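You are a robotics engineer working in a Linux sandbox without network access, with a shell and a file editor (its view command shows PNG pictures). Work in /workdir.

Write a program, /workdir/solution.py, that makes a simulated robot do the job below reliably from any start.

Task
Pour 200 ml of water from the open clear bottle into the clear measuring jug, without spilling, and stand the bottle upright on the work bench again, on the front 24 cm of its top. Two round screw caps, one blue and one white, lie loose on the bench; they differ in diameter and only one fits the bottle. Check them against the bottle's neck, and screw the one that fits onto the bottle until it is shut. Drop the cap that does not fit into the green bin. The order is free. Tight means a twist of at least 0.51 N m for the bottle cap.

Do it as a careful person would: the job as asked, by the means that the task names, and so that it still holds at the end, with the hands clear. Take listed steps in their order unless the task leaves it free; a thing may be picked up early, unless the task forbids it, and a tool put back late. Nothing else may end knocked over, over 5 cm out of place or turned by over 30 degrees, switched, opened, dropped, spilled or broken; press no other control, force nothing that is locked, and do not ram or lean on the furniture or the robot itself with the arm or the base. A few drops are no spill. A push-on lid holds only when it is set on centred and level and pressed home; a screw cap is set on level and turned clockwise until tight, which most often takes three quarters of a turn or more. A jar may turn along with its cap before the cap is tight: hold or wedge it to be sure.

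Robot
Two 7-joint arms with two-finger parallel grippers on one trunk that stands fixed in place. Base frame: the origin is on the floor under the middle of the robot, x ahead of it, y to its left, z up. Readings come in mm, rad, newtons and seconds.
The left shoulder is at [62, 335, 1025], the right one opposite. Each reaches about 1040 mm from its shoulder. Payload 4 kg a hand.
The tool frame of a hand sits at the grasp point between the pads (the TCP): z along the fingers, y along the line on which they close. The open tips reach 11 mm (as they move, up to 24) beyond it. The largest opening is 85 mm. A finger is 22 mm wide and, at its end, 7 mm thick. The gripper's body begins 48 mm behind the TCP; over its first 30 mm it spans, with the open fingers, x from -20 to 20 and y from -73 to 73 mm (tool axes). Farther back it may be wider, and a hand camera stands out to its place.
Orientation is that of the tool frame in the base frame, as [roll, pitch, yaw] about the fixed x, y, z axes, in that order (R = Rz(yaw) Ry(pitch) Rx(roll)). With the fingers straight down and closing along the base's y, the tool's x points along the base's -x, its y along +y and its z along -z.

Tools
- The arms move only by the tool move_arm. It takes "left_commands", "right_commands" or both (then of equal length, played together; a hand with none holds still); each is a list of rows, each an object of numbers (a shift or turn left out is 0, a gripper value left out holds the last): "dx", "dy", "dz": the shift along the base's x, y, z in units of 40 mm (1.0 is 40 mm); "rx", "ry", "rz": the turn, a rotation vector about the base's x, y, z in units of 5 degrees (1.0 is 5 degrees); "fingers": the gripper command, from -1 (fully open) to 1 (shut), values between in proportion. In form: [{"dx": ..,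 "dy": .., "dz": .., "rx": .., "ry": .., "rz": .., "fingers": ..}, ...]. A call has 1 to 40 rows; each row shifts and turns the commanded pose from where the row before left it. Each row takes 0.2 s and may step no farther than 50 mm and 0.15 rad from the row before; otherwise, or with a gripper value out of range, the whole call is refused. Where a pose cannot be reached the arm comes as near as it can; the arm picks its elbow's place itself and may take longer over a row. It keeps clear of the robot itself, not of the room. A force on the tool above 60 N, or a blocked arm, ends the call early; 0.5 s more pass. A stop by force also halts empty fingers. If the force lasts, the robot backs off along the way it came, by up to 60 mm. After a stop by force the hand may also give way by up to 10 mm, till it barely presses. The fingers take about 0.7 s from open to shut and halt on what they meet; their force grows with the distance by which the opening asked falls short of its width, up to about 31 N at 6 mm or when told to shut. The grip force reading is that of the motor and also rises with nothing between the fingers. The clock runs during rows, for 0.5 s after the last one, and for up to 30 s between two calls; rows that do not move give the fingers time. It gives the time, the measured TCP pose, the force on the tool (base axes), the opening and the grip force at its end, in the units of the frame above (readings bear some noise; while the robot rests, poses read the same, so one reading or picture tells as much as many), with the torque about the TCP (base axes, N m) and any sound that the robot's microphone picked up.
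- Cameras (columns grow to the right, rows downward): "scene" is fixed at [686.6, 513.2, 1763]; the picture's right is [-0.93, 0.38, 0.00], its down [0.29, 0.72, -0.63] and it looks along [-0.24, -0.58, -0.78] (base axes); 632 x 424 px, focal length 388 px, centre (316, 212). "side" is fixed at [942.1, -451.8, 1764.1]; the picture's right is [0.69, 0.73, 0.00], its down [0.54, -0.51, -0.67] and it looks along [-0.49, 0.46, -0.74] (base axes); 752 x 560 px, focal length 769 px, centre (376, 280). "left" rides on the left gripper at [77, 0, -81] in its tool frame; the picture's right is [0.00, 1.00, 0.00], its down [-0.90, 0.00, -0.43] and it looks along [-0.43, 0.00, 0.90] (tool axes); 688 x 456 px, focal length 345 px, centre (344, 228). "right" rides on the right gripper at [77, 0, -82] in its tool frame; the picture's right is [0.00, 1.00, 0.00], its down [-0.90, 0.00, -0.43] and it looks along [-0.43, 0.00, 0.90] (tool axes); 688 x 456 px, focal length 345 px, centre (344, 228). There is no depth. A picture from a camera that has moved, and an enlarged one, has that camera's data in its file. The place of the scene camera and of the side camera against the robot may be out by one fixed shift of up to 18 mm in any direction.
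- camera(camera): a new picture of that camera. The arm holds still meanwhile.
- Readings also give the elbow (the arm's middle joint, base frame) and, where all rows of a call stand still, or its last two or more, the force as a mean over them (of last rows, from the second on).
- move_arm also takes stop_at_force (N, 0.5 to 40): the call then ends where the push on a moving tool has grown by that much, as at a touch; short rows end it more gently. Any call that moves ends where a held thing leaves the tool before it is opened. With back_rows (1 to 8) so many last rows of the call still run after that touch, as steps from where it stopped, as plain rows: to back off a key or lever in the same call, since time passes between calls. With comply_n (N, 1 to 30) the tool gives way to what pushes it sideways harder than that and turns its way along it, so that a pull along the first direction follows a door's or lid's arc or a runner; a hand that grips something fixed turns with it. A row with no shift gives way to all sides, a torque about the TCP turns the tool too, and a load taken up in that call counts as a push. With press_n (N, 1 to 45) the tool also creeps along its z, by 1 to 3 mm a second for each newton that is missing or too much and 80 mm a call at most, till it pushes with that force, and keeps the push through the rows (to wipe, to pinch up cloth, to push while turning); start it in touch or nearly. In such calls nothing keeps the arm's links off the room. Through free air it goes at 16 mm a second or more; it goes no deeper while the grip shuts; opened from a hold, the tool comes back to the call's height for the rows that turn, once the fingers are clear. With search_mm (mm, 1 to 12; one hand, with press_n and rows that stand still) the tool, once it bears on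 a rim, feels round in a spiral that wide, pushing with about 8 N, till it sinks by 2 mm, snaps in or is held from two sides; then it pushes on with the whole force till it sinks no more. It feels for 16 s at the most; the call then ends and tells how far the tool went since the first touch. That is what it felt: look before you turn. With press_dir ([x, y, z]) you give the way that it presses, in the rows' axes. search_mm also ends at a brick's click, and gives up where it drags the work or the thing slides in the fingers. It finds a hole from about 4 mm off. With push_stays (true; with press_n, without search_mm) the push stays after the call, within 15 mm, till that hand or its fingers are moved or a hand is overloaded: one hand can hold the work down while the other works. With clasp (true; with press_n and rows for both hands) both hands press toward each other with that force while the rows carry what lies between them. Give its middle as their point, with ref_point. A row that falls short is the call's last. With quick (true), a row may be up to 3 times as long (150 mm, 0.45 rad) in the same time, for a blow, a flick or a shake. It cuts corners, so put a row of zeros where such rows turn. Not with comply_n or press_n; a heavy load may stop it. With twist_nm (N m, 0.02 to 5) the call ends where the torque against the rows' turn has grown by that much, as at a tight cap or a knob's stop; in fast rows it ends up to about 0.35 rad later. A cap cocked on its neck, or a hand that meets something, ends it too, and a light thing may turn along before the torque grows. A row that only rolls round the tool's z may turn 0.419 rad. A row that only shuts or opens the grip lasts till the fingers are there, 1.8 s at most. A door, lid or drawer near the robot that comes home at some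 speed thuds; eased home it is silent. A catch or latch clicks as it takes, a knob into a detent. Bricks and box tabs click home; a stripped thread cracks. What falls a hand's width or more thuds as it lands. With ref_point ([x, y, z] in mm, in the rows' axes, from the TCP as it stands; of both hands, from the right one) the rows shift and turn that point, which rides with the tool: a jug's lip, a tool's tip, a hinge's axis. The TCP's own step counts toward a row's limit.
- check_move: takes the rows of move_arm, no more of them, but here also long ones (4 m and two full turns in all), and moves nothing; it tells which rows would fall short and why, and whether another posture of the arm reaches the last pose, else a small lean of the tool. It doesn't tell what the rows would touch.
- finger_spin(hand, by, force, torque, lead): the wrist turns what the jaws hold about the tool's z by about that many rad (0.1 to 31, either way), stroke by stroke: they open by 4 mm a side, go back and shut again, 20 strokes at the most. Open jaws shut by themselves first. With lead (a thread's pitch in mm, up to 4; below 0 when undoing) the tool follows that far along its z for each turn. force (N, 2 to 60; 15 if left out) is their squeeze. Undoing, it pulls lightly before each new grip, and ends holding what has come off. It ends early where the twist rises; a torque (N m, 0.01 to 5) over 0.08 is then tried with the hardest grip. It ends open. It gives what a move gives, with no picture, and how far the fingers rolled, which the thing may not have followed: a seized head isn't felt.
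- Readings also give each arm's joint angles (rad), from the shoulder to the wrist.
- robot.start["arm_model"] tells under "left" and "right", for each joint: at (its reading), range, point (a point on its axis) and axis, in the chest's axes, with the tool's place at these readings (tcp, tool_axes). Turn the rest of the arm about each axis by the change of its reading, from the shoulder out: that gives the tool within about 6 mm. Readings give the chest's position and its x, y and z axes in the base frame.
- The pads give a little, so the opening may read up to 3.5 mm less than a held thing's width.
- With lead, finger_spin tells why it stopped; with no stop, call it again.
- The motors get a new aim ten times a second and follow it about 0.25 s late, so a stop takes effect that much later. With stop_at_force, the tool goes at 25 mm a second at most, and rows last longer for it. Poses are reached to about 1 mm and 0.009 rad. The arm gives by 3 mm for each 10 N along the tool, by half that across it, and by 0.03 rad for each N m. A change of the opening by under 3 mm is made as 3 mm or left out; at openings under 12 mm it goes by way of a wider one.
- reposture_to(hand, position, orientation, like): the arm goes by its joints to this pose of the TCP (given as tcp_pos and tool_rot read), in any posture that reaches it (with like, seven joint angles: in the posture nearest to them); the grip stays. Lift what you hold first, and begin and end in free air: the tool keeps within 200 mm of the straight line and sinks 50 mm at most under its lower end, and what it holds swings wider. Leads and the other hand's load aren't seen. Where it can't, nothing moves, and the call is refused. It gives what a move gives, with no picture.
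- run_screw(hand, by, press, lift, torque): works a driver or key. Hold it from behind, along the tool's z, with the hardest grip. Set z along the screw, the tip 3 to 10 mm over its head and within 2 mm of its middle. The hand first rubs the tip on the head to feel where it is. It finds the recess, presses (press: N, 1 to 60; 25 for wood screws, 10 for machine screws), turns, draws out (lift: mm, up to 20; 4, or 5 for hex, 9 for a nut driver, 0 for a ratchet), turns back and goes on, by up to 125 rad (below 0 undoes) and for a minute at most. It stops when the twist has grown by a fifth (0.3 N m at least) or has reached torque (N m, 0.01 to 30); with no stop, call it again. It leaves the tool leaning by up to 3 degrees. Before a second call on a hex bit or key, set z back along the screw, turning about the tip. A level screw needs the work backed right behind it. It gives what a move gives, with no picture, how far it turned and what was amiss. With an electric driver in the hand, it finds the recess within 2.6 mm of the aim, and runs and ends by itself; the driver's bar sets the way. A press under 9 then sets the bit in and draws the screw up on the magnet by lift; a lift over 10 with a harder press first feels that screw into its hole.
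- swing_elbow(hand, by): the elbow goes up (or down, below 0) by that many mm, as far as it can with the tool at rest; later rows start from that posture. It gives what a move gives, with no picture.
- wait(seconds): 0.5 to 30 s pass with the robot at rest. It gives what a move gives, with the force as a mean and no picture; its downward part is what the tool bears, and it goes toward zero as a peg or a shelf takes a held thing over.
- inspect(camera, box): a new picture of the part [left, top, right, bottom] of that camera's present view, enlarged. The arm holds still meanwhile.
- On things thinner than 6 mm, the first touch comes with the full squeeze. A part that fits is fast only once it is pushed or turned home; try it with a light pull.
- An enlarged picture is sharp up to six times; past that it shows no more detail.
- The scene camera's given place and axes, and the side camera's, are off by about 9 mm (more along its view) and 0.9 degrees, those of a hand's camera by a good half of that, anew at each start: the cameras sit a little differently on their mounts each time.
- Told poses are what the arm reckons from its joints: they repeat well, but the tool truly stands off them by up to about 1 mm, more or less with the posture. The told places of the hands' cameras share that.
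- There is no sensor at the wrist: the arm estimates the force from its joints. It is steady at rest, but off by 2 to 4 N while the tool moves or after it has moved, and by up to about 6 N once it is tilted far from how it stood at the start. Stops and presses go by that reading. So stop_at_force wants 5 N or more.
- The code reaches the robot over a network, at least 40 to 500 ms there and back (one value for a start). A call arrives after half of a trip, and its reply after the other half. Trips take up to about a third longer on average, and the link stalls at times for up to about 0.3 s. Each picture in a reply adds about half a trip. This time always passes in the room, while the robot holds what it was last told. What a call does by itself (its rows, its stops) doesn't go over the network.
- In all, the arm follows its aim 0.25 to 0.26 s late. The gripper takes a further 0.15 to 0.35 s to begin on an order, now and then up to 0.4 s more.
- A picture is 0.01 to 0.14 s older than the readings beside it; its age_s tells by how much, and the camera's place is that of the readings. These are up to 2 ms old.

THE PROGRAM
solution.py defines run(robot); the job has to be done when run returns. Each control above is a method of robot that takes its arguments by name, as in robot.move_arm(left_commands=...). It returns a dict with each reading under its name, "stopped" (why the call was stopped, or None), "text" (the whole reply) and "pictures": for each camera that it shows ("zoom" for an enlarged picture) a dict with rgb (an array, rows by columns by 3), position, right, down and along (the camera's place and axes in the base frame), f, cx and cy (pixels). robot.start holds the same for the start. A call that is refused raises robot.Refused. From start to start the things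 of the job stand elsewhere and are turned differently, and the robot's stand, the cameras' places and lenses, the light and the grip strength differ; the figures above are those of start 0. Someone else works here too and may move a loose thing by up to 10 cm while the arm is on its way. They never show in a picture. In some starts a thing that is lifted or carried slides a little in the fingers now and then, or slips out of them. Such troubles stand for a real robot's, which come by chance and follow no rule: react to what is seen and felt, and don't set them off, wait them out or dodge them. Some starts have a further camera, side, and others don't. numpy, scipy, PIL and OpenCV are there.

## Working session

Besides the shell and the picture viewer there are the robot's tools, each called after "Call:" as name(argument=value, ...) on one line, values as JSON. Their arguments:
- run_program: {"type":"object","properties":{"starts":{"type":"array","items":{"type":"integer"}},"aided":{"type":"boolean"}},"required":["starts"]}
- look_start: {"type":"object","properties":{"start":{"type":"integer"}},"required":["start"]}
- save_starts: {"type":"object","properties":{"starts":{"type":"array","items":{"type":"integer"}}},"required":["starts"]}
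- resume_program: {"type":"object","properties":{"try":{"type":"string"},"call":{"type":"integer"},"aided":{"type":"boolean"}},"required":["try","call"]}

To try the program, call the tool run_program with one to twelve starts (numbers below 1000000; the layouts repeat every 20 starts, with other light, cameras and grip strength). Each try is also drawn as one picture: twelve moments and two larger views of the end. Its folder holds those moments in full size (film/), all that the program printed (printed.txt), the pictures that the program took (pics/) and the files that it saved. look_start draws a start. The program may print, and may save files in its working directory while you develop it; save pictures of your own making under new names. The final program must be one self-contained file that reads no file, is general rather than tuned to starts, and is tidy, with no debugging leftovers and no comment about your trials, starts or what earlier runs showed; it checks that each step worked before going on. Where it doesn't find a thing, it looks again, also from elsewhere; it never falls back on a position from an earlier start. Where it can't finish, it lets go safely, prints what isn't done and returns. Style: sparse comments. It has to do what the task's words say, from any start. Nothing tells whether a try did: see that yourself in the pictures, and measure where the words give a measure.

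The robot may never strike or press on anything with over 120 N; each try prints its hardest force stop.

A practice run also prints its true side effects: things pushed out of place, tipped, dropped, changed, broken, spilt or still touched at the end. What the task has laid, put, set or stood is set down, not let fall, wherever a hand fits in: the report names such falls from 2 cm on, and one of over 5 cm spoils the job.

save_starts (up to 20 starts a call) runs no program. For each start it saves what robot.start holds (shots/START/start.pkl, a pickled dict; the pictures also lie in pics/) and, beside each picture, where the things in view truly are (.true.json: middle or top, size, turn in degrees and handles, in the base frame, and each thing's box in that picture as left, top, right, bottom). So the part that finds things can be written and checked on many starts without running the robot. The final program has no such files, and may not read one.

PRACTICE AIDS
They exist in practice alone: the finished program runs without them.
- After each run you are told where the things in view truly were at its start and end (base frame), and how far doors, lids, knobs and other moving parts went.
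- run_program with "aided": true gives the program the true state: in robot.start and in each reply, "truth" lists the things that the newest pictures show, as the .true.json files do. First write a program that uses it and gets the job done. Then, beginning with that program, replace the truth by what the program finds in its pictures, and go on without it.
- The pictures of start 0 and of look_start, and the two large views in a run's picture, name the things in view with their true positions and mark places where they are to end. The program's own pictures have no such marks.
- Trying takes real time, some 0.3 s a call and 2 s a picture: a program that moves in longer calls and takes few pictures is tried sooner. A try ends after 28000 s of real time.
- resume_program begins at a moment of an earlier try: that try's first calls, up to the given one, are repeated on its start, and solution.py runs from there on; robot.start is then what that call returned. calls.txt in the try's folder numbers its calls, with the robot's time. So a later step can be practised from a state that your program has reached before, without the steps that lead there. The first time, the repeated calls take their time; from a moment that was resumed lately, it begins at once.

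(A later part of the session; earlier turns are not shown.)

```bash
cd /workdir && sed -n 1,420p dev/p2_things.py
```

```text
# ---------------------------------------------------------------- the things on the bench

class Thing:
    """Something that stands on the bench with its foot there.

    MARKS are the points that a picture taken from over EYE_HEIGHT must show, LEAST is the lowest score
    of a picture that does, and POSTS make up the body: (offset along the yaw, heights, radii).
    """

    EYE_HEIGHT = 0
    foot, yaw = None, 0.0

    def __init__(self, name):
        self.name = name

    def gap(self, P):
        gaps = []
        for offset, heights, radii in self.POSTS:
            q = P - self.foot - offset * toward(self.yaw)
            gaps.append(corner_gap(norm(q[..., :2]) - np.interp(q[..., 2], heights, radii), q[..., 2] - heights[-1]))
        return np.min(gaps, 0)

    def marks(self):
        return Pose(self.foot, turned(self.yaw)).place(self.MARKS)

    def refine(self, views, foot):
        return climb(lambda feet: self.score(views, feet), foot, (1.5, 1.5, 0))

    def likeliest(self, views, places):
        return self.refine(views, best_of(lambda feet: self.score(views, feet), places)[0])

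    def accept(self, views, foot, score):
        showing = sum(v.shows_lit(foot + self.MARKS).mean() for v in views)
        if score < self.LEAST * max(showing, len(views) / 2, 2):
            return False
        self.foot = foot
        return True

    def stays(self, views):
        return self.accept(views, *self.refine(views, self.foot))

    def search(self, views, places):
        """Moves the thing to the place where the views show it best, if they show it at all."""
        return self.accept(views, *self.likeliest(views, places))


def corner_gap(a, b):
    return np.hypot(np.maximum(a, 0), np.maximum(b, 0)) + np.minimum(np.maximum(a, b), 0)


class Bottle(Thing):
    """It is told by the thin blue collar under its neck, or by the cap once that is on."""

    POSTS = [(0, *BOTTLE_OUTLINE)]
    MARKS = circle(COLLAR_R - COLLAR_BAND / 2, COLLAR_Z, 24)
    SKIN = np.concatenate([circle(np.interp(z, *BOTTLE_OUTLINE), z, 16) for z in np.linspace(0, BOTTLE_H, 16)])
    LEAST, EYE_HEIGHT = 0.17, COLLAR_Z + 10
    width, cap = 2 * BOTTLE_R, None

    def score(self, views, feet):
        if self.cap:
            return self.cap.score(views, feet + SEAT_Z * UP)
        return self.collar_score(views, feet[:, None] + self.MARKS)

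    def slide(self, view):
        """How far the held bottle has slid down between the pads, from a view in the bottle's own frame."""
        foot, score = best_of(lambda feet: self.score([view], feet), grid(span(8, 1), [0], np.arange(-36, 4.0)))
        DBG('bottle slide', foot, score)
        return foot * UP * (score > self.LEAST)

    def collar_radius(self, views):
        radii = np.arange(14, 28, 0.1)
        rings = self.foot + np.array([circle(r - COLLAR_BAND / 2, COLLAR_Z, 24) for r in radii])
        return radii[gaussian_filter1d(self.collar_score(views, rings), 6).argmax()]

    @staticmethod
    def collar_score(views, ring):
        total = 0
        for v in views:
            uv = v.project(ring)
            across = unit(np.gradient(uv, axis=-2))[..., ::-1] * [1, -1] * (v.f / norm(ring - v.eye.p))[..., None]
            blue = [sample(v.blue, uv + across * mm) for mm in (-5.5, -0.7, 0.7, 5.5)]
            total = total + np.maximum((blue[1] + blue[2]) / 2 - np.maximum(blue[0], blue[3]), -0.2).mean(-1)
        return total


class Jug(Thing):
    """Its yaw points to the handle."""

    POSTS = [(0, (0, JUG_H), (JUG_FOOT_R, JUG_RIM_R)), (-54, (110, JUG_H), (5, 19)),
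             (70, (0, 140), (15, 15)), (90, (0, 140), (15, 15))]
    MARKS = np.concatenate([circle(JUG_RIM_R, JUG_H, 16), circle(JUG_FOOT_R, 0, 16)])
    LEAST = 0.28

    def score(self, views, feet):
        rim = outline_score(views, feet[:, None] + circle(JUG_RIM_R - 1, JUG_H, 32))
        floor = outline_score(views, feet[:, None] + circle(jug_radius(JUG_FLOOR) - JUG_WALL, JUG_FLOOR, 32))
        heights = np.linspace(10, JUG_H - 10, 8)[:, None]
        flanks = 0
        for v, sign in itertools.product(views, (1, -1)):
            to_eye = (v.eye.p - feet) * FLAT
            cos = (jug_radius(v.eye.p[2] - feet[:, 2]) / norm(to_eye))[:, None]
            out = unit(to_eye) * cos + sign * np.cross(UP, unit(to_eye)) * np.sqrt(np.maximum(1 - cos ** 2, 0))
            line = feet[:, None] + out[:, None] * jug_radius(heights) + heights * UP
            flanks = flanks + v.along(line).mean(-1) * (cos[:, 0] < 0.9)
        return (rim + floor + flanks / 2) / 3

    def search(self, views, places):
        if not super().search(views, places):
            return False
        handle_and_spout = [((64, 10, 133), (86, 10, 133)), ((95, 10, 45), (95, 10, 120)),
                            ((-54, 24, JUG_H), (-68, 7, JUG_H))]
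        lines = np.array([np.linspace(*ends, 8) * [1, side, 1] for ends in handle_and_spout for side in (1, -1)])
        self.yaw = max(range(0, 360, 2), key=lambda yaw: outline_score(views, self.foot + lines @ turned(yaw).T).sum())
        return True


class Cap(Thing):
    POSTS = [(0, (0, CAP_H), (25, 25))]
    MARKS = circle(24, CAP_H, 16)
    SKIN = circle(24, 0, 16)
    LEAST = 0.38

    def __init__(self, colour, shade):
        """Shade allows for the dimmer inside of a cap that lies open side up."""
        super().__init__(colour + ' cap')
        self.colour, self.shade, self.radii = colour, shade, (20.5, 23.5)
        self.width = self.wheel = None

    def score(self, views, feet):
        top = feet[:, None] + CAP_H * UP
        total = 0
        for v in views:
            inside, outside = (np.sort(sample(getattr(v, self.colour), v.project(top + circle(r, 0, 12))))
                               for r in (14, 34))
            rim = np.max([v.along(top + circle(r, 0, 24)).mean(-1) for r in self.radii], 0)
            total = total + rim * np.clip(2 * (inside[:, 2] + self.shade - outside[:, 6]), 0, 1)
        return total

    def search(self, views, places):
        """A cap that was seen lying flat before may have fallen since and stand on its edge."""
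        flat, wheel = self.likeliest(views, places), Wheel(self)
        upright = wheel.likeliest(views, places) if self.width else flat
        DBG('search', self.name, len(views), flat, upright, wheel.yaw) if self.width else None
        if upright[1] > flat[1] and wheel.accept(views, *upright):
            self.wheel, self.foot = wheel, wheel.foot
        elif self.accept(views, *flat):
            self.wheel = None
        else:
            return False
        return True

    def measure(self, views):
        """Measures the cap's width and returns the height of what it lies on."""
        top, r = fit_disc(views, self.foot + CAP_H * UP, 22, [0, 1, 2, 3])
        self.radii, self.width = (r,), 2 * r + 0.6
        return top.p[2] - CAP_H

    @staticmethod
    def grasp(lean):
        """The tool's pose in the cap's own frame, leaning by so many degrees, with the fingertips just off the bench."""
        tilt = np.radians(abs(lean))
        return Pose((3 + 8.8 * np.cos(tilt) + 11 * np.sin(tilt)) * UP, aim(0, 90 - lean)).back(14)

    def slide(self, view):
        """How far the held cap has slid between the pads, from a view in the cap's own frame."""
        near = (self.radii[0] - 0.3) * toward(span(48, 4))
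        arcs = np.array([near, CAP_H * UP + near, CAP_H * UP - near])

        def score(feet):
            return view.along(feet[:, None, None] + arcs).mean((1, 2))

        return climb(score, best_of(score, grid(span(10, 0.4), [0], span(12, 0.4)))[0], (0.3, 0, 0.3))[0]

    def open_side_up(self, view):
        """Whether a view in the cap's own frame shows a light rim, a darker wall and the edge of a floor inside."""
        r, far = self.radii[0], toward(180 + span(48, 4))
        arcs = np.arange(r - 5, r, 0.5)[:, None, None] * far + CAP_H * UP
        light = sample(view.rgb.sum(2) + 30, view.project(arcs)).mean(1)
        floor = max(view.along((r - 2) * far + z * UP).mean() for z in range(6))
        DBG('open side', light.max() / light[0], floor)
        return light.max() > 1.3 * light[0] and floor > 0.45


class Wheel(Thing):
    """A cap that stands on its edge, with its axis along the yaw."""

    MARKS, LEAST = Cap.MARKS, 0.32

    def __init__(self, cap):
        super().__init__(cap.name)
        self.colour, self.shade, self.r = cap.colour, cap.shade / 8, cap.radii[0]

    def stands_out(self, view, feet):
        top, around = (np.sort(sample(getattr(view, self.colour), view.project(feet[:, None] + P)))
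                       for P in (circle(5, 2 * self.r - 1, 6), circle(40, self.r, 12)))
        return np.clip(2 * (top[:, 2] + self.shade - around[:, 10]), 0, 1)

    def score(self, views, feet):
        arc = self.r * (toward(span(120, 10))[:, ::-1] + UP)
        rims = np.array([arc + [x, 0, 0] for x in (-CAP_H / 2, CAP_H / 2)]) @ turned(self.yaw).T
        return sum(v.along(feet[:, None, None] + rims).mean((1, 2)) * self.stands_out(v, feet) for v in views)

    def likeliest(self, views, places):
        places = places[np.argsort(sum(self.stands_out(v, places) for v in views))[-3000:]]
        tries = {}
        for self.yaw in range(0, 180, 6):
            tries[self.yaw] = super().likeliest(views, places)
        self.yaw = max(tries, key=lambda yaw: tries[yaw][1])
        return tries[self.yaw]


class Bin(Thing):
    CORNERS = np.array([[1, 1, 1], [-1, 1, 1], [-1, -1, 1], [1, -1, 1]]) * np.r_[BIN_HALF - 1, BIN_H]
    RIM = np.linspace(CORNERS, np.roll(CORNERS, 1, 0), 12, axis=1)[:, 1:-1]
    MARKS = RIM.reshape(-1, 3) * [0.9, 0.88, 1]
    LEAST = 0.21

    def from_wall(self, P):
        """Level distance from the wall; below zero inside."""
        q = abs(((P - self.foot) @ turned(self.yaw))[..., :2]) - (BIN_HALF - 2)
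        return corner_gap(q[..., 0], q[..., 1])

    def gap(self, P):
        return corner_gap(abs(self.from_wall(P)) - 2, P[..., 2] - self.foot[2] - BIN_H)

    def score(self, views, feet):
        rim, inside = self.RIM @ turned(self.yaw).T, self.MARKS @ turned(self.yaw).T
        total = 0
        for v in views:
            sides = v.along(feet[:, None, None] + rim).mean(2)
            green = sample(v.green, v.project(feet[:, None] + inside)).mean(1)
            total = total + np.minimum(sides[:, ::2].mean(1), sides[:, 1::2].mean(1)) * green
        return total

    def search(self, views, places):
        tops = places + BIN_H * UP
        showing = sum(v.shows_lit(tops) for v in views)
        green = sum(sample(v.green, v.project(tops)) for v in views) > 0.7 * np.maximum(showing, 1)
        rows = len(np.unique(places[:, 0]))
        count, labels = cv2.connectedComponents(np.uint8(green).reshape(rows, -1))
        if count < 2:
            return False
        patch = places[labels.ravel() == np.bincount(labels.ravel())[1:].argmax() + 1]
        centre, size, angle = cv2.minAreaRect(np.float32(patch[:, :2]))
        before, tries = self.yaw, []
        if self.foot is not None:
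            tries.append((self.refine(views, self.foot)[1], before, tuple(self.foot)))
        for self.yaw in angle + 90 * (size[0] < size[1]) + span(8, 2):
            foot, score = self.refine(views, np.r_[centre, patch[0, 2]])
            tries.append((score, self.yaw, tuple(foot)))
        score, yaw, foot = max(tries)
        if score < self.LEAST * 2:
            self.yaw = before
            return False
        self.foot, self.yaw = np.array(foot), yaw
        return True


class Bench:
    """The bench and what is known of the things on it."""

    def __init__(self, middle):
        self.middle, self.edge = middle, None
        self.bottle, self.jug, self.bin = Bottle('bottle'), Jug('jug'), Bin('green bin')
        self.caps = [Cap('blue', 0), Cap('white', 2)]
        self.things = [self.bottle, self.jug, self.bin, *self.caps]
        self.trusted = []

    @property
    def z(self):
        return self.middle[2]

    @property
    def standing(self):
        return [thing for thing in self.things if thing.foot is not None]

    @property
    def ceiling(self):
        """Height over which nothing stands."""
        return self.z + (JUG_H + 35 if self.bottle.foot is None else BOTTLE_H + 24)

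    def find(self, thing, views, anywhere):
        """Looks for the thing in its place, then round it, and then, if asked to, all over the bench."""
        if thing.foot is not None and (thing.stays(views) or thing.search(views, area(thing.foot, 150, 3))):
            return True
        return anywhere and thing.search(views, area(self.middle, (280, 690), 3))

    def measure(self, views):
        self.middle[2] = np.mean([cap.measure(views) for cap in self.caps])
        for thing in self.things:
            thing.foot = thing.refine(views, np.r_[thing.foot[:2], self.z])[0]
        xs = np.arange(200, min(thing.foot[0] for thing in self.things))
        self.edge = xs[outline_score(views, grid(xs, span(300, 10), [self.z])[:, :, 0]).argmax()]

    def gap(self, P, skip=None):
        return min(thing.gap(P).min() for thing in self.standing if thing is not skip)

    def gear_gap(self, P):
        """Least distance of the points from the zone behind the front strip where equipment may stand."""
        behind, up, from_bin = P[:, 0] - self.edge, P[:, 2] - self.z, self.bin.from_wall(P)
        low = corner_gap(FRONT_STRIP + 25 - behind, up - np.where(from_bin < 90, BIN_H, 100))
        return np.minimum(low, corner_gap(440 - behind, 200 - up))[from_bin > 0].min()

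    def share_shown(self, view, thing):
        if view.eye.p[2] < self.z + thing.EYE_HEIGHT or thing in self.trusted:
            return 0
        marks = thing.marks()
        rays = np.linspace(marks, view.eye.p, 40)[1:]
        hidden = [(other.gap(rays) < 2).any(0) for other in self.standing if other not in (thing, self.jug)]
        return (view.shows_lit(marks) & ~np.any(hidden, 0)).mean()

    def locates(self, view, thing):
        """Whether the view shows enough of the thing, from high enough, to tell its place."""
        return self.share_shown(view, thing) > 0.55 and unit(view.eye.p - thing.marks())[:, 2].min() > 0.42

    def missed(self, view, things):
        """The first of the things, or a later one near it, that the view should show in its place and does not."""
        for thing in things:
            if thing.foot is None or norm(thing.foot - things[0].foot) > 300:
                continue
            share = self.share_shown(view, thing)
            if share > (0.55 if thing is things[0] else 0.8):
                if thing.refine([view], thing.foot)[1] < share * thing.LEAST / 2:
                    return thing
        return None


def millilitres(level):
    r0, r1 = jug_radius(JUG_FLOOR) - JUG_WALL, jug_radius(level) - JUG_WALL
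    return np.pi / 3000 * (level - JUG_FLOOR) * (r0 * r0 + r0 * r1 + r1 * r1)


class Gauge:
    """Reads the water in the jug from close-ups, against one taken from the same place while it was empty."""

    LEVELS = np.arange(JUG_FLOOR - 8, 56, 0.2)

    def __init__(self, empty, foot):
        self.empty = empty
        to_eye = empty.eye.p - foot
        self.facing = bearing(to_eye)
        near = toward(self.facing + span(75, 3))
        sides = toward(self.facing + np.array([[1], [-1]]) * np.degrees(np.arccos(55 / norm(to_eye[:2]))))
        heights = np.linspace(8, 45, 20)[:, None]
        curves = [(circle(jug_radius(JUG_FLOOR) - JUG_WALL, JUG_FLOOR, 96), 2), (near * (JUG_FOOT_R - 0.5) + 0.4 * UP, 1)]
        curves += [(out * (jug_radius(heights) + dr) + heights * UP, 0.3) for out in sides for dr in (0.3, -JUG_WALL)]

        def score(feet):
            return sum(empty.along(feet[:, None] + curve).mean(-1) * weight for curve, weight in curves) / 4.2

        places = np.concatenate([area(foot + dz * UP, 9, 0.45) for dz in (-1.5, 0, 1.5)])
        self.foot, self.fit = climb(score, best_of(score, places)[0], (0.6, 0.6, 0.3))

    def wall(self, angles):
        radii = jug_radius(self.LEVELS) - JUG_WALL
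        return self.foot + toward(self.facing + angles) * radii[:, None, None] + self.LEVELS[:, None, None] * UP

    def read(self, view):
        """Millilitres up to the level where a new edge runs round the wall and the changed part of it ends."""
        change = blur(np.log(view.rgb + 12) - np.log(self.empty.rgb + 12), 1.3)
        change = abs(change - np.median(change, (0, 1))).max(2)
        change = np.clip(change / max(3 * np.percentile(change, 35), 0.02) - 0.6, 0, 1)
        changed = sample(change, view.project(self.wall(180 + span(60, 1)))).mean(1)
        ring = self.wall(span(180, 2))
        edge = (view.along(ring) - 0.7 * np.maximum(self.empty.along(ring), 0)).mean(1)
        score = gaussian_filter1d(edge, 4) - 7 * gaussian_filter1d(changed, 6, order=1)
        if score.max() < 0.05:
            return 0.0
        top = np.maximum(score - 0.7 * score.max(), 0) * (abs(self.LEVELS - self.LEVELS[score.argmax()]) < 4)
        return max(millilitres(top @ self.LEVELS / top.sum()), 0.0)
```

```bash
cd /workdir && cat dev/p3_arm.py && cat dev/p9_dev.py && cat dev/x_drop.py dev/x_flip.py
```

```text
# ---------------------------------------------------------------- the arms

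def block(*limits):
    """Points on the faces of a box."""
    P = grid(*[np.linspace(lo, hi, int((hi - lo) / 16) + 2) for lo, hi in limits]).reshape(-1, 3)
    return P[(np.isclose(P, P.min(0)) | np.isclose(P, P.max(0))).any(1)]


HAND = np.concatenate([
    block((-11, 11), (43, 55), (-28, 11)), block((-11, 11), (-55, -43), (-28, 11)), block((-11, 11), (-36, 36), (22, 23)),
    block((-19, 19), (-74, 74), (-92, -28)), block((-55, -30), (-20, 20), (-118, -82)),
    block((62, 96), (-22, 22), (-113, -83)), block((33, 77), (-45, 45), (-165, -143)),
    *[circle(38 if z > -240 else 50, z, 12) for z in range(-100, -370, -20)]])

# Poses above the bench with joint angles for them, given for the left arm; the right one mirrors it.
STATIONS = {'down': ((410, 400, 1200), (0, 90, -60), (0.1, 0.16, -0.05, 1.2, 0.0, 1.8, 0.95)),
            'level': ((470, 350, 1200), (-75, 10, 0), (-0.45, 0.3, 0.09, 1.85, 1.85, -1.75, -0.9))}


class Arm:
    def __init__(self, robot, side, readings):
        self.robot, self.side, self.readings = robot, side, readings
        self.mirror = 1 if side == 'left' else -1
        model = readings['arm_model'][side]
        shoulder, elbow, wrist = np.array(model['point'])[[1, 3, 5]]
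        self.shoulder = readings['chest position'] + shoulder @ np.array(readings['chest axes'])
        self.upper, self.fore, self.hand = norm(np.array([elbow - shoulder, wrist - elbow, model['tcp'] - wrist]))
        self.mount, self.calibrated = self.pose.inverse @ camera_pose(readings['pictures'][side]), False
        self.posture, self.way_out = 'down', []
        self.load = self.load_pose = None

    def call(self, tool, **arguments):
        try:
            reply = getattr(self.robot, tool)(**arguments)
        except self.robot.Refused as refusal:
            raise Trouble(f'{tool} was refused: {refusal}')
        self.readings.update(reply)
        return reply

    def reading(self, name):
        return np.array(self.readings[f'{self.side}_{name}'])

    @property
    def pose(self):
        return Pose(self.reading('tcp_pos'), Rot.from_euler('xyz', self.reading('tool_rot')).as_matrix())

    @property
    def heading(self):
        return bearing(self.pose.R[:, 1]) + 90

    @property
    def body(self):
        return HAND if self.load is None else np.concatenate([HAND, self.load_pose.place(self.load.SKIN)])

    @property
    def carried(self):
        """The pose of the load's foot."""
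        return self.pose @ self.load_pose

    def holding(self, pose):
        """The tool's pose that gives the load this pose."""
        return pose @ self.load_pose.inverse

    def sweep(self, start, end):
        return np.concatenate([step.place(self.body) for step in start.line_to(end, 30)])

    def look(self, box=None, settle=True):
        if settle:
            self.call('wait', seconds=0.5)
        if box is None:
            picture = self.call('camera', camera=self.side)['pictures'][self.side]
        else:
            picture = self.call('inspect', camera=self.side, box=[round(v) for v in box.tolist()])['pictures']['zoom']
        return View(picture, self.pose @ self.mount)

    def follow_slide(self, view):
        """Corrects the load's pose in the hand by what the view shows."""
        self.load_pose = self.load_pose @ Pose(self.load.slide(view.within(self.carried)), np.eye(3))

    def calibrate(self, views):
        error = mount_error(views, self.mount)
        self.mount, self.calibrated = self.mount @ error, True
        for view in views:
            view.eye = view.eye @ error

    def strain(self, pose):
        """1 if the pose is too far out for the arm, -1 if it is too near, else 0."""
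        wrist = pose.back(self.hand).p - self.shoulder
        d, out = norm(wrist), unit(wrist)
        if not 290 < d < self.upper + self.fore - 25:
            return 1 if d > 290 else -1
        along = (d ** 2 + self.upper ** 2 - self.fore ** 2) / (2 * d)
        elbow = out * along + unit(UP - out * out[2]) * np.sqrt(self.upper ** 2 - along ** 2)
        return int(unit(wrist - elbow) @ pose.R[:, 2] < np.cos(1.96))

    def lifted(self, pose, height):
        """The pose raised until hand and load are over the height, and shifted into reach."""
        pose = pose.shifted(UP * max(0, height - pose.place(self.body)[:, 2].min()))
        inward = unit((self.shoulder - pose.back(self.hand).p) * FLAT)
        for _ in range(25):
            pose = pose.shifted(8 * inward * self.strain(pose))
        return pose

    def vantage(self, target, heading):
        """A pose from which the camera looks down on the target, if possible from that side of it."""
        eye = target + 380 * UP + 130 * toward(heading)
        for _ in range(40):
            along = unit(target + 40 * UP - eye)
            right = unit(np.cross(along, toward(heading)))
            pose = Pose(eye, np.column_stack([right, np.cross(along, right), along])) @ self.mount.inverse
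            eye = eye + 10 * unit((self.shoulder - eye) * FLAT) * self.strain(pose)
        return pose

    def rows(self, path, mm, rad):
        rows = []
        for start, end in zip([self.pose, *path], path):
            shift, turn = start.step_to(end)
            count = int(max(norm(shift) / mm, norm(turn) / rad)) + 1
            step = np.r_[shift / 40, np.degrees(turn) / 5] / count
            rows += [dict(zip(('dx', 'dy', 'dz', 'rx', 'ry', 'rz'), step.tolist()))] * count
        return rows

    def reaches(self, path):
        reply = self.call('check_move', **{self.side + '_commands': self.rows(path, 1000, 1.5)})
        return 'every row is in reach' in reply['text']

    def route(self, way):
        """A path to the first of these poses from which the others are in reach; the tool may spin the long way."""
        end, (shift, turn) = way[0], self.pose.step_to(way[0])
        spin = -2 * np.pi * np.sign(turn @ self.pose.R[:, 2]) * UP
        paths = [[end]]
        if self.posture == 'down':
            paths.append([Pose(self.pose.p + shift * k, rotv(turn * k) @ self.pose.R @ rotv(spin * k))
                          for k in (0.25, 0.5, 0.75, 1)])
        return next((path for path in paths if self.reaches(path + way[1:])), None)

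    def push(self, rows, **options):
        for first in range(0, len(rows), 40):
            reply = self.call('move_arm', **{self.side + '_commands': rows[first:first + 40]}, **options)
            if reply['stopped']:
                break
        return reply

    def follow(self, path, mm=45, rad=0.14, exact=True, **options):
        if self.load:
            mm, rad = min(mm, 25), min(rad, 0.08)
        stopped = self.push(self.rows(path, mm, rad), **options)['stopped']
        if self.load and not self.grips(self.load):
            lost, self.load = self.load, None
            raise Trouble(f'the {lost.name} has slipped out of the hand')
        shift, turn = self.pose.step_to(path[-1])
        if stopped or exact and (norm(shift) > 8 or norm(turn) > 0.06):
            raise Trouble(f'the {self.side} hand did not get there: {stopped or "out of reach"}')

    def enter(self, pose):
        """A slow step down among the things, to be retraced by leave."""
        self.way_out.append(self.pose)
        self.follow([pose], mm=20, stop_at_force=14)

    def leave(self, height):
        """Retraces the way in and rises until hand and load are over the height."""
        path = self.way_out[::-1] or [self.pose]
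        self.way_out = []
        self.follow(path + [self.lifted(path[-1], height)], mm=30)

    def touch_down(self, depth):
        """Lowers the hand by up to depth; tells whether something stopped it."""
        return bool(self.push(self.rows([self.pose.shifted(-depth * UP)], 3, 1), stop_at_force=8)['stopped'])

    def fingers(self, command):
        self.push([{'fingers': command}])

    def grips(self, thing):
        return abs(self.reading('grip_width') + 1 - thing.width) < 4.5

    def grip(self, thing):
        self.fingers(1)
        if not self.grips(thing):
            raise Trouble(f'the fingers did not close on the {thing.name}')

    def take(self, thing):
        self.grip(thing)
        self.load, self.load_pose = thing, self.pose.inverse @ Pose(thing.foot, turned(self.heading))
        thing.foot = None

    def adopt(self, posture):
        if posture != self.posture:
            self.park(posture)

    def park(self, posture=None):
        posture = posture or self.posture
        (x, y, z), (heading, dip, roll), joints = STATIONS[posture]
        pose = Pose(np.array([x, y * self.mirror, z], float), aim(heading * self.mirror, dip, roll * self.mirror))
        if posture != self.posture:
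            self.park()
        path = self.route([pose]) if posture == self.posture else None
        if path is None:
            if isinstance(self.load, Bottle):
                raise Trouble('the bottle cannot be carried back upright')
            self.call('reposture_to', hand=self.side, position=pose.p.tolist(), like=list(joints),
                      orientation=Rot.from_matrix(pose.R).as_euler('xyz').tolist())
            self.posture = posture
        self.follow(path or [pose])


# ================= development logging (not part of the final program)
import pickle, sys, time, traceback
np.set_printoptions(precision=1, suppress=True, linewidth=200, legacy='1.25')
LOG = dict(views=[], calls=[], notes=[])
TRUTH, NOW = {}, {}
NAME = {'bottle': 'water bottle', 'jug': 'measuring jug', 'green bin': 'passed bin', 'blue cap': 'bottle cap', 'white cap': 'canister cap'}
def DBG(*a):
    LOG['notes'].append((NOW.get('time_s'), len(LOG['calls']), ' '.join(str(round(x, 2)) if isinstance(x, float) else str(x) for x in a)))
def where():
    f, names = sys._getframe(2), []
    while f:
        if isinstance(f.f_locals.get('self'), Job): names.append(f.f_code.co_name)
        f = f.f_back
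    return '/'.join(names[::-1])
_call, _look, _run, _missed, _survey, _cal = Arm.call, Arm.look, run, Bench.missed, Job.take_stock, Arm.calibrate
MOUNT = {}
def call(self, tool, **a):
    t0 = time.time()
    if len(LOG['calls']) > 650: raise RuntimeError('call budget')
    try:
        r = _call(self, tool, **a)
    except Trouble as e:
        DBG('refused', e); raise
    NOW.update({k: v for k, v in r.items() if k not in ('pictures', 'truth')})
    for t in r.get('truth', []): TRUTH[t['name']] = t
    LOG['calls'].append((tool, self.side, where(), a, {k: v for k, v in r.items() if k != 'pictures'}, time.time() - t0))
    if r.get('stopped') and not (tool == 'finger_spin' or a.get('stop_at_force') == 8 or a.get('search_mm')): DBG('stopped', where(), r['stopped'])
    return r
def look(self, box=None, settle=True):
    v = _look(self, box, settle)
    LOG['views'].append(dict(picture=v.picture, pose=tuple(self.pose), tag=where(), side=self.side, truth=dict(TRUTH), now=dict(self.readings, pictures=None), zoom=box is not None))
    MOUNT[self.side] = self.mount
    return v
def cal(self, views):
    _cal(self, views); MOUNT[self.side] = self.mount
def err(t):
    if NAME[t.name] not in TRUTH or t.foot is None: return t.foot
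    if getattr(t, 'wheel', None): return ('wheel', t.wheel.yaw, t.foot[:2] - TRUTH[NAME[t.name]]['centre'][:2])
    T = TRUTH[NAME[t.name]]
    return (t.foot[:2] - T['centre'][:2] + (14.5 * toward(T['yaw'])[:2] if t.name == 'jug' else 0))
def missed(self, view, things):
    m = _missed(self, view, things)
    if m: DBG('MISSED', where(), m.name, self.share_shown(view, m), m.refine([view], m.foot)[1], 'err', err(m), 'view', len(LOG['views']) - 1)
    return m
def take_stock(self):
    _survey(self); b = self.bench
    DBG('survey', b.z, b.edge, *[f'{t.name} {err(t)}' for t in b.things], b.jug.yaw, b.bin.yaw, [c.radii[0].round(1) for c in b.caps])
Arm.call, Arm.look, Bench.missed, Job.take_stock, Arm.calibrate = call, look, missed, take_stock, cal
if DRY:
    def dry(self, pose, read):
        self.poured = 200
    Job.run_water = dry
def run(robot):
    t0 = time.time()
    try:
        _run(robot)
    except Exception:
        print(traceback.format_exc()[-900:]); DBG('CRASH', traceback.format_exc())
    finally:
        for e in LOG['views']:
            e['eye'] = tuple(Pose(*e['pose']) @ MOUNT[e['side']])
        DBG('real', round(time.time() - t0), 'cpu', round(time.process_time()), 'MB', __import__('resource').getrusage(0).ru_maxrss // 1024, {n: round(sum(c[5] for c in LOG['calls'] if c[0] == n)) for n in {c[0] for c in LOG['calls']}})
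        pickle.dump(LOG, open('log.pkl', 'wb'))
        open('notes.txt', 'w').write('\n'.join(f'{t} #{n} {s}' for t, n, s in LOG['notes']) + '\n')

RNG = np.random.default_rng()
def forget(self, cap, what):
    self.left.load = None; cap.foot = cap.wheel = None
    self.left.leave(self.bench.ceiling); self.left.look()
    DBG(what, cap.name, TRUTH[NAME[cap.name]])
    self.trouble = Trouble('test')
def on_edge(self, cap):
    arm = self.left
    self.take_cap(cap, (52,))
    arm.load_pose = arm.load_pose @ Pose(np.array([cap.width / 2, 0, CAP_H / 2]), turned(-90, LEFT))
    self.set_down()
    forget(self, cap, 'stood')
def drop(self, cap):
    arm = self.left
    self.take_cap(cap, (52,))
    target = self.bench.bin.foot[:2] + RNG.uniform(110, 140) * unit(np.array([480, 30]) - self.bench.bin.foot[:2])
    arm.follow([Pose(np.r_[target, self.bench.ceiling + 20], aim(RNG.uniform(-60, 30), RNG.uniform(85, 105)))], exact=False)
    arm.fingers(-1)
    forget(self, cap, 'dropped')
def _run(robot):
    job = Job(robot)
    job.attempt(job.take_stock)
    def again(cap):
        def check():
            job.take_cap(cap, span(36, 6)); job.set_down(); job.left.leave(job.bench.ceiling); job.left.look()
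            DBG('set down', cap.name, TRUTH[NAME[cap.name]])
        job.attempt(check, tries=2)
    a, b = RNG.permutation([job.spare, job.fitting])
    job.attempt(lambda: on_edge(job, a), tries=2); again(a)
    job.attempt(lambda: job.turn_over(a), tries=2); DBG('turned', a.name, TRUTH[NAME[a.name]])
    job.attempt(lambda: drop(job, b), tries=2); again(b)

_pour = Job.pour
def pour(self):
    if not hasattr(self, 'flipped'):
        self.flipped = True
        for cap in (self.spare, self.fitting):
            self.take_cap(cap, span(36, 6)); self.left.look(); self.set_down(); self.left.leave(self.bench.ceiling)
            self.turn_over(cap)
            self.left.look()
            DBG('flipped', cap.name, cap.foot, TRUTH[NAME[cap.name]])
        self.withdraw()
        self.trouble = Trouble('test'); self.recover()
    _pour(self)
Job.pour = pour
```

```bash
cd /workdir && sed -n 1,270p dev/p4_job.py
```

```text
# ---------------------------------------------------------------- the job

class Job:
    def __init__(self, robot):
        readings = dict(robot.start)
        self.left, self.right = self.arms = [Arm(robot, side, readings) for side in ('left', 'right')]
        self.bench = Bench(np.array([600, -30, self.left.shoulder[2] - 145]))
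        self.fitting = self.spare = self.trouble = None
        self.poured = 0.0

    # Looking

    def views_round(self, arm, target):
        views = [arm.look()]
        for side in (-110, -40, 40, 110):
            path = arm.route([arm.vantage(target, bearing(target - arm.shoulder) + side * arm.mirror)])
            if path:
                arm.follow(path, exact=False)
                views.append(arm.look())
        arm.park()
        if not arm.calibrated:
            arm.calibrate(views)
        return views

    def survey(self, missed=None):
        """Looks over the bench, and again from elsewhere while a thing is lost; returns the views and what stays lost."""
        bench, all_views = self.bench, []
        unseen = [thing for thing in bench.things if thing not in (self.left.load, bench.bottle.cap)]
        lost = [thing for thing in unseen if thing.foot is None or thing is missed]
        for x, y in ((-60, 190), (30, 130), (-110, 440)):
            views = []
            for arm in self.arms:
                if arm.load is None:
                    arm.adopt('down')
                    views += self.views_round(arm, bench.middle + [x, y * arm.mirror, 0])
            all_views += views
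            unseen = lost = [thing for thing in unseen if not bench.find(thing, views, thing in lost) and thing in lost]
            if not lost:
                break
        return all_views, lost

    def take_stock(self):
        """Finds everything and checks the caps against the neck: the one that fits is as wide as the neck's collar."""
        views, unseen = self.survey()
        if unseen:
            raise Trouble('not found: ' + ', '.join(thing.name for thing in unseen))
        self.bench.measure(views)
        collar = self.bench.bottle.collar_radius(views)
        self.fitting, self.spare = sorted(self.bench.caps, key=lambda cap: abs(cap.radii[0] - collar))
        print(f'The collar of the neck is {2 * collar:.0f} mm wide: the {self.fitting.name} '
              f'({2 * self.fitting.radii[0]:.0f} mm) fits, the {self.spare.name} ({2 * self.spare.radii[0]:.0f} mm) does not.')

    def confirm(self, view, thing):
        if self.bench.missed(view, [thing]):
            raise Missing(thing)

    def withdraw(self):
        """Parks the hands; the one that has reached farther across goes first."""
        for arm in sorted(self.arms, key=lambda arm: arm.pose.p[1] * arm.mirror):
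            arm.leave(self.bench.ceiling)
            arm.park()

    # Getting to things

    def plan(self, arm, options, skip):
        """The clearest and cheapest of the options (cost, pose, run-up): a path to above it, and the way down."""
        bench, rated = self.bench, []
        for cost, pose, run_up in sorted(options, key=lambda option: option[0]):
            if sum(total < cost for total, _ in rated) > 5:
                break
            near = pose.back(run_up)
            if arm.strain(pose) or arm.strain(near):
                continue
            way = [arm.lifted(near, bench.ceiling), near, pose]
            down, inward = arm.sweep(way[0], near), arm.sweep(near, pose)
            gap = min(bench.gap(down), bench.gap(inward, skip))
            if gap > 3:
                crowding = max(0, 25 - gap) ** 2 / 8 + max(0, 15 - bench.gear_gap(np.r_[down, inward]))
                rated.append((cost + crowding, way))
        for _ in range(2):
            for _, way in sorted(rated, key=lambda item: item[0])[:12]:
                path = arm.route(way)
                if path:
                    return path, way
            arm.park()
        raise Trouble(f'the {arm.side} hand has no clear way')

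    def approach(self, arm, thing, options, skip=None):
        """Brings the hand to one of the options' poses at the thing, looking before every step; returns the last view."""
        bench = self.bench
        if thing.foot is None:
            raise Hopeless(f'the {thing.name} is not found')
        for _ in range(3):
            path, (high, near, pose) = self.plan(arm, options(), skip)
            arm.follow(path)
            planned, views = thing.foot, []
            for step in high.line_to(near, 80) + (near.line_to(pose, 55) if norm(pose.p - near.p) else []):
                view = arm.look()
                missed = bench.missed(view, [thing, bench.bottle, bench.jug, bench.bin])
                if missed:
                    break
                if bench.locates(view, thing):
                    views.append(view)
                    thing.foot = thing.refine(views, thing.foot)[0]
                arm.enter(step.shifted(thing.foot - planned))
            else:
                return view
            if not missed.search([view], area(missed.foot, 130, 2.5)):
                break
            DBG('found nearby', missed.name, missed.foot)
            arm.leave(bench.ceiling)
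        raise Missing(missed)

    def let_go(self, arm, opening=-1):
        arm.load.foot = np.r_[arm.carried.p[:2], self.bench.z]
        arm.load = None
        arm.fingers(opening)

    def free_spots(self):
        """Places on the front strip with room for both hands to work on the bottle, each with its cost."""
        bench = self.bench
        for x, y in itertools.product((80, 110, 140, 170), range(100, 381, 20)):
            spot = np.array([bench.edge + x, y, bench.z])
            room = min(thing.gap(spot + 8 * UP) for thing in bench.standing)
            if room > BOTTLE_R + 20 and not self.left.strain(Pose(spot + 270 * UP, aim(0, 90))):
                yield max(0, 140 - room) + abs(x - 110) / 5 + abs(y - 260) / 8, spot

    def set_down(self):
        """Stands what the left hand holds on a free spot and backs off."""
        arm = self.left
        best = -75 if arm.posture == 'level' else 60
        options = [(cost + abs(turn) / 3, arm.holding(Pose(spot + 45 * UP, turned(best + turn))), 0)
                   for cost, spot in self.free_spots() for turn in span(60, 15)]
        path, (_, low, _) = self.plan(arm, options, None)
        arm.follow(path)
        arm.enter(low)
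        if not arm.touch_down(60):
            raise Trouble(f'the {arm.load.name} did not meet the bench')
        DBG('touch', arm.carried.p)
        arm.follow([arm.pose.shifted(0.5 * UP)])
        self.let_go(arm)
        arm.way_out = []
        arm.follow([arm.pose.back(90)], mm=25)

    # The bottle and the jug

    def grasps_of_bottle(self, best, height, run_ups):
        grip = self.bench.bottle.foot + height * UP
        for turn, dip, run_up in itertools.product(span(48, 8), (10, 18), run_ups):
            yield abs(turn) / 3 + 2 * (dip - 10) + (run_ups[0] - run_up) / 10, Pose(grip, aim(best + turn, dip)), run_up

    def take_bottle(self):
        arm, bottle = self.left, self.bench.bottle
        arm.adopt('level')
        self.approach(arm, bottle, lambda: self.grasps_of_bottle(-65, 96, (100, 75)), bottle)
        arm.take(bottle)
        arm.way_out = []
        arm.follow([arm.pose.shifted(15 * UP)], mm=8)
        arm.leave(self.bench.ceiling)
        arm.follow_slide(arm.look())

    def face_jug(self):
        """Brings the right camera low down in front of the jug."""
        arm, jug = self.right, self.bench.jug
        arm.adopt('down')

        def options():
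            for heading, distance in itertools.product(range(20, 111, 10), (265, 245)):
                R = aim(heading, 43, 180)
                eye = jug.foot + 95 * UP - distance * toward(heading)
                yield abs(heading - 50) / 3 + (265 - distance) / 2, Pose(eye - R @ arm.mount.p, R), 0

        self.approach(arm, jug, options)

    def pouring_poses(self, heading):
        """The tool's pose at each tilt of the bottle, with its lip over the jug and as low as is safe."""
        arm, jug = self.left, self.bench.jug
        lip = np.array([0, -NECK_R, BOTTLE_H])

        def pose(tilt, height):
            R = turned(tilt, toward(heading)) @ turned(heading)
            return arm.holding(Pose(jug.foot + 25 * toward(heading + 90) + height * UP - R @ lip, R))

        def clear(tilt, height):
            body = pose(tilt, height).place(arm.body)
            return min(self.bench.gap(body), self.bench.gear_gap(body)) > 20

        tilts = range(0, 111, 10)
        heights = [next((height for height in range(JUG_H + 40, 420, 5) if clear(tilt, height)), 420) for tilt in tilts]
        return lambda tilt: pose(tilt, np.interp(tilt, tilts, heights))

    def over_jug(self):
        """Carries the bottle over the jug and tilts it, though not so far that it runs."""
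        arm = self.left
        for heading in (-30, -45, -60, -15, -75, 0):
            pose = self.pouring_poses(heading)
            way = [arm.lifted(pose(tilt), self.bench.ceiling) for tilt in (0, 20, 40, 55)]
            if arm.reaches(way + [pose(tilt) for tilt in (60, 70, 80, 90, 98)]):
                arm.follow(way[:1])
                arm.way_out = way[:-1]
                arm.follow(way[1:])
                return pose
        raise Trouble('the bottle cannot be tilted over the jug')

    def fill_jug(self):
        if self.poured < 25:
            self.pour()
        if abs(self.poured - WANTED_ML) > 15:
            raise Hopeless(f'the jug holds about {self.poured:.0f} ml')
        print(f'Poured {self.poured:.0f} ml.')

    def pour(self):
        bench, left, right = self.bench, self.left, self.right
        if left.load is None:
            self.face_jug()
            self.take_bottle()
        if not right.way_out:
            self.face_jug()
        pose = self.over_jug()
        left.follow_slide(left.look())
        view = right.look()
        self.confirm(view, bench.jug)
        left.way_out.append(left.pose)
        left.follow([pose(60), pose(66)], mm=12, rad=0.04)
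        box = view.box_round(bench.jug.foot + np.concatenate([circle(52, 0), circle(55, 55)]))
        gauge = Gauge(right.look(box), bench.jug.foot)
        DBG('gauge', gauge.foot, gauge.fit)
        if gauge.fit < 0.25:
            raise Trouble('the foot of the jug is not clear to see')
        self.run_water(pose, lambda: gauge.read(right.look(box, settle=False)))
        left.follow([pose(70), pose(60)], rad=0.05)
        left.leave(bench.ceiling)

    def run_water(self, pose, read):
        """Tilts in steps. What a step sets free runs out with a lag, so that is counted as pending."""
        arm, ml_per_degree, lag = self.left, 21.5, 3.0
        tilt, pending = 66.0, 0.0
        for _ in range(4):
            while self.poured < WANTED_ML - 8 and tilt < 100:
                began = arm.readings['time_s']
                step = np.clip(0.7 * (WANTED_ML + 7 - self.poured - pending) / ml_per_degree, 0, 2)
                tilt, pending = tilt + step, pending + step * ml_per_degree
                arm.follow([pose(tilt)], rad=0.02)
                seen = read()
                run_out = pending * (1 - np.exp((began - arm.readings['time_s']) / lag))
                pending -= run_out
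                rise = seen - self.poured
                if self.poured > 25:
                    rise = run_out if rise < -10 else np.clip((rise + run_out) / 2, run_out / 3, run_out + 15)
                self.poured += min(rise, 80)
                DBG('pour', round(tilt, 2), round(self.poured), round(pending), round(seen), arm.readings['time_s'])
            arm.follow([pose(tilt - 8)], rad=0.05)
            arm.call('wait', seconds=2.5)
            self.poured = read()
            DBG('still', self.poured)
            if self.poured > WANTED_ML - 8 or tilt >= 100:
                break
            arm.follow([pose(tilt)], rad=0.02)

    def stand_bottle(self):
        bench, arm = self.bench, self.left
        if arm.load is not bench.bottle:
            if bench.bottle.foot is None:
                raise Hopeless('the bottle is not found')
            self.confirm(arm.look(), bench.bottle)
            if BOTTLE_R < bench.bottle.foot[0] - bench.edge < FRONT_STRIP - BOTTLE_R:
                return
            self.take_bottle()
```

```bash
cd /workdir && sed -n 271,530p dev/p4_job.py
```

```text
        arm.follow_slide(arm.look())
        self.set_down()
        self.confirm(arm.look(), bench.bottle)
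        self.withdraw()

    # The caps

    def take_cap(self, cap, leans=range(-36, 37, 6)):
        arm = self.left
        if arm.load:
            raise Trouble(f'the left hand still holds the {arm.load.name}')
        arm.adopt('down')
        if cap.wheel:
            self.topple(cap, (1, -1))

        def options():
            outward = bearing(cap.foot - arm.shoulder)
            for turn, lean in itertools.product(span(150, 15), leans):
                yield abs(turn - 30) / 15 + abs(lean), Pose(cap.foot, turned(outward + turn)) @ cap.grasp(lean), 90

        self.approach(arm, cap, options, cap)
        arm.take(cap)
        arm.leave(self.bench.ceiling)

    def topple(self, cap, sides):
        """Lays a cap that stands on its edge flat: one finger pushes it over to one of these sides."""
        arm, bench, wheel = self.left, self.bench, cap.wheel
        stroke = 40 * toward(wheel.yaw)

        def options():
            for side, finger, turn, aside in itertools.product(sides, (1, -1), span(90, 30), span(10, 10)):
                R = aim(wheel.yaw + 90 * side * finger + turn, 90)
                tip = wheel.foot - 0.65 * side * stroke + aside * toward(wheel.yaw + 90) + 1.5 * wheel.r * UP
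                pose, landing = Pose(tip - R @ [0, 46 * finger, 11], R), wheel.foot + side * stroke
                room = min(bench.gap(landing, cap), landing[0] - bench.edge)
                if bench.gap(pose.shifted(side * stroke).place(HAND), cap) > 3:
                    yield max(0, 70 - room) + abs(turn) / 10 + abs(aside) / 2, pose, 90

        self.approach(arm, wheel, options, cap)
        arm.follow([arm.pose.shifted(stroke * np.sign((wheel.foot - arm.pose.p) @ stroke))], mm=5, stop_at_force=14)
        arm.way_out = []
        arm.leave(bench.ceiling)
        cap.wheel, (cap.foot, score) = None, cap.likeliest([arm.look()], area(wheel.foot, 90, 2))
        DBG('toppled', score, cap.foot - wheel.foot, wheel.yaw)
        if score < cap.LEAST:
            raise Missing(cap)

    def turn_over(self, cap):
        """Takes the cap at a slant, stands it on its edge and tips it on by another quarter turn."""
        arm = self.left
        self.take_cap(cap, (52,))
        arm.load_pose = arm.load_pose @ Pose(np.array([cap.width / 2, 0, CAP_H / 2]), turned(-90, LEFT))
        self.set_down()
        cap.wheel = Wheel(cap)
        cap.wheel.foot, cap.wheel.yaw = cap.foot, arm.heading
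        arm.leave(self.bench.ceiling)
        self.topple(cap, (1,))

    def fetch_fitting_cap(self):
        """Takes the cap from above and open side down; if need be it is first moved to a free spot or turned over."""
        arm, cap = self.left, self.fitting
        for _ in range(4):
            self.take_cap(cap)
            steep, view = arm.pose.R[2, 2] < -0.94, arm.look()
            arm.follow_slide(view)
            if steep and not cap.open_side_up(view.within(arm.carried)):
                return
            self.set_down()
            arm.leave(self.bench.ceiling)
            if steep:
                self.turn_over(cap)
        raise Trouble(f'the {cap.name} cannot be held open side down')

    def at_neck(self, height, heading):
        """The left hand's pose for a cap on the bottle's axis, with its lower edge at this height."""
        foot = self.bench.bottle.foot + height * UP
        if self.left.load:
            return self.left.holding(Pose(foot, turned(heading)))
        return Pose(foot, turned(heading)) @ Cap.grasp(0)

    def over_neck(self):
        arm, bottle = self.left, self.bench.bottle

        def options():
            for turn in span(120, 15):
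                heading = bearing(bottle.foot - arm.shoulder) + turn
                swing = abs((heading - arm.heading + 180) % 360 - 180)
                yield abs(turn - 45) / 15 + swing / 30, self.at_neck(BOTTLE_H + 75, heading), 0

        self.approach(arm, bottle, options, bottle)

    def watch_neck(self):
        """Follows the bottle from the left hand above it; returns the view."""
        bottle, view = self.bench.bottle, self.left.look()
        self.confirm(view, bottle)
        if self.bench.locates(view, bottle):
            bottle.foot = bottle.refine([view], bottle.foot)[0]
        return view

    def hold_bottle(self):
        arm, bottle = self.right, self.bench.bottle
        path, (_, near, pose) = self.plan(arm, self.grasps_of_bottle(65, 85, (170,)), bottle)
        arm.follow(path)
        for step in (near, pose.back(60), pose):
            self.watch_neck()
            arm.enter(step)
        arm.grip(bottle)

    def seat_cap(self):
        """Lowers the cap until it has sunk over the neck; where it bears on the rim, the hand feels round."""
        arm, bottle, cap = self.left, self.bench.bottle, self.fitting

        def sunk():
            return arm.carried.p[2] < bottle.foot[2] + SEAT_Z + 4

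        for _ in range(3):
            arm.follow_slide(self.watch_neck())
            DBG('neck', bottle.foot, arm.load_pose.p)
            arm.enter(self.at_neck(BOTTLE_H + 7, arm.heading))
            touched = arm.touch_down(22)
            DBG('seat', touched, arm.carried.p - bottle.foot)
            if touched and not sunk():
                reply = arm.push([{}] * 3, press_n=10, search_mm=4)
                DBG('felt', arm.carried.p - bottle.foot, reply['stopped'], reply['text'][-200:])
            if touched and sunk() and arm.grips(cap):
                bottle.cap, arm.load = cap, None
                return
            arm.follow([arm.way_out.pop()])
        raise Trouble('the cap does not go over the neck')

    def cap_on_neck(self):
        """Finds the cap between the open fingers; returns how far it leans, in degrees."""
        bottle, cap, view = self.bench.bottle, self.fitting, self.left.look()
        foot, score = bottle.refine([view], bottle.foot)
        if score < cap.LEAST:
            bottle.cap = None
            raise Trouble('the cap is not on the neck')
        top = fit_disc([view], foot + (SEAT_Z + CAP_H) * UP, cap.radii[0] - 0.2, [0, 1, 2, 4, 5])[0]
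        DBG('cap on neck', score, foot - bottle.foot, top.p - bottle.foot, np.degrees(logv(top.R)), 'tcp', self.left.pose.p - bottle.foot)
        bottle.foot = np.r_[top.p[:2], self.bench.z]
        return np.degrees(norm(logv(top.R)))

    def screw_cap(self):
        """Turns the cap until it is tight, and once more to see that it goes no farther."""
        arm, bottle, cap = self.left, self.bench.bottle, self.fitting
        self.cap_on_neck()
        arm.follow([self.at_neck(SEAT_Z, arm.heading)], mm=10)
        for _ in range(4):
            reply = arm.call('finger_spin', hand='left', by=8, force=25, torque=TIGHT_NM, lead=3)
            DBG('spin', reply['stopped'], reply['fingers rolled'], reply['strokes'], arm.pose.p - bottle.foot, arm.reading('grip_width'))
            if reply['stopped'] and reply['fingers rolled'] < 0.25:
                break
        else:
            raise Trouble('the cap does not come tight')
        if self.cap_on_neck() > 4:
            arm.call('finger_spin', hand='left', by=-8, force=60, lead=-3)
            if arm.grips(cap):
                bottle.cap, cap.foot = None, arm.pose.p - cap.grasp(0).p
                arm.take(cap)
            raise Trouble('the cap sits askew')

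    def shut_bottle(self):
        left = self.left
        self.right.adopt('level')
        if self.bench.bottle.cap is None:
            self.fetch_fitting_cap()
        self.over_neck()
        self.hold_bottle()
        if left.load:
            self.seat_cap()
        else:
            self.watch_neck()
            left.enter(self.at_neck(SEAT_Z, left.heading))
        left.fingers(-0.45)
        left.way_out = []
        self.screw_cap()
        self.clear_hands()

    def bin_spare_cap(self):
        arm, box, cap = self.left, self.bench.bin, self.spare
        if cap.foot is not None and box.from_wall(cap.foot) < 0:
            return
        self.take_cap(cap)

        def options():
            outward = bearing(box.foot - arm.shoulder)
            for along, turn, lean in itertools.product(span(40, 20), span(120, 15), (0, 10, 20, 30)):
                R = turned(-lean, toward(outward + 90)) @ aim(outward + turn, 90)
                foot = box.foot + along * toward(box.yaw) + (15 + lean / 3) * UP
                yield abs(along) / 8 + abs(turn) / 20 + lean / 3, Pose(foot - R @ arm.load_pose.p, R), 90

        self.approach(arm, box, options)
        self.let_go(arm, -0.5)
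        arm.leave(self.bench.ceiling)
        arm.fingers(-1)
        cap.foot, score = cap.likeliest([arm.look()], area(box.foot, 80, 2))
        DBG('in bin', score, cap.foot - box.foot)
        if score < cap.LEAST or box.from_wall(cap.foot) > 0:
            cap.foot = None
            raise Trouble(f'the {cap.name} is not seen in the bin')
        arm.park()

    # The whole

    def clear_hands(self):
        """Opens and parks the hands; a cap is set down, the bottle is kept."""
        self.right.fingers(-1)
        if self.left.load is None and self.left.reading('grip_width') < 58:
            self.left.fingers(-0.45)
        self.withdraw()
        if self.left.load in self.bench.caps:
            self.set_down()
            self.withdraw()
        if self.left.load is None:
            self.left.fingers(-1)

    def empty_hands(self):
        if self.left.load:
            self.set_down()
            self.clear_hands()

    def recover(self):
        """Gets the hands clear and looks over the bench. A thing that was missed but has not moved is trusted."""
        self.clear_hands()
        missed = self.trouble.thing
        before = missed and missed.foot
        lost = self.survey(missed)[1]
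        DBG('surveyed', [thing.name for thing in lost], [err(thing) for thing in self.bench.things])
        if missed and missed not in lost and norm(missed.foot - before) < 8:
            self.bench.trusted.append(missed)
        self.trouble = None

    def attempt(self, step, tries=5):
        self.bench.trusted = []
        for _ in range(tries):
            try:
                if self.trouble:
                    self.recover()
                step()
                return True
            except Trouble as trouble:
                print(f'Trouble: {trouble}.')
                DBG('TROUBLE', step.__name__, trouble)
                self.trouble = trouble
                if isinstance(trouble, Hopeless):
                    break
        return False


def run(robot):
    job = Job(robot)
    stand = 'standing the bottle on the front of the bench', job.stand_bottle
    steps = [('pouring the water', job.fill_jug), stand, ('shutting the bottle', job.shut_bottle),
             ('putting the other cap into the bin', job.bin_spare_cap), stand]
    ready = job.attempt(job.take_stock, tries=2)
    done = {name: ready and job.attempt(step) for name, step in steps}
    job.attempt(job.empty_hands, tries=3)
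    undone = [name for name in done if not done[name]]
    print('Not done: ' + '; '.join(undone) + '.' if undone else 'The job is done.')
```

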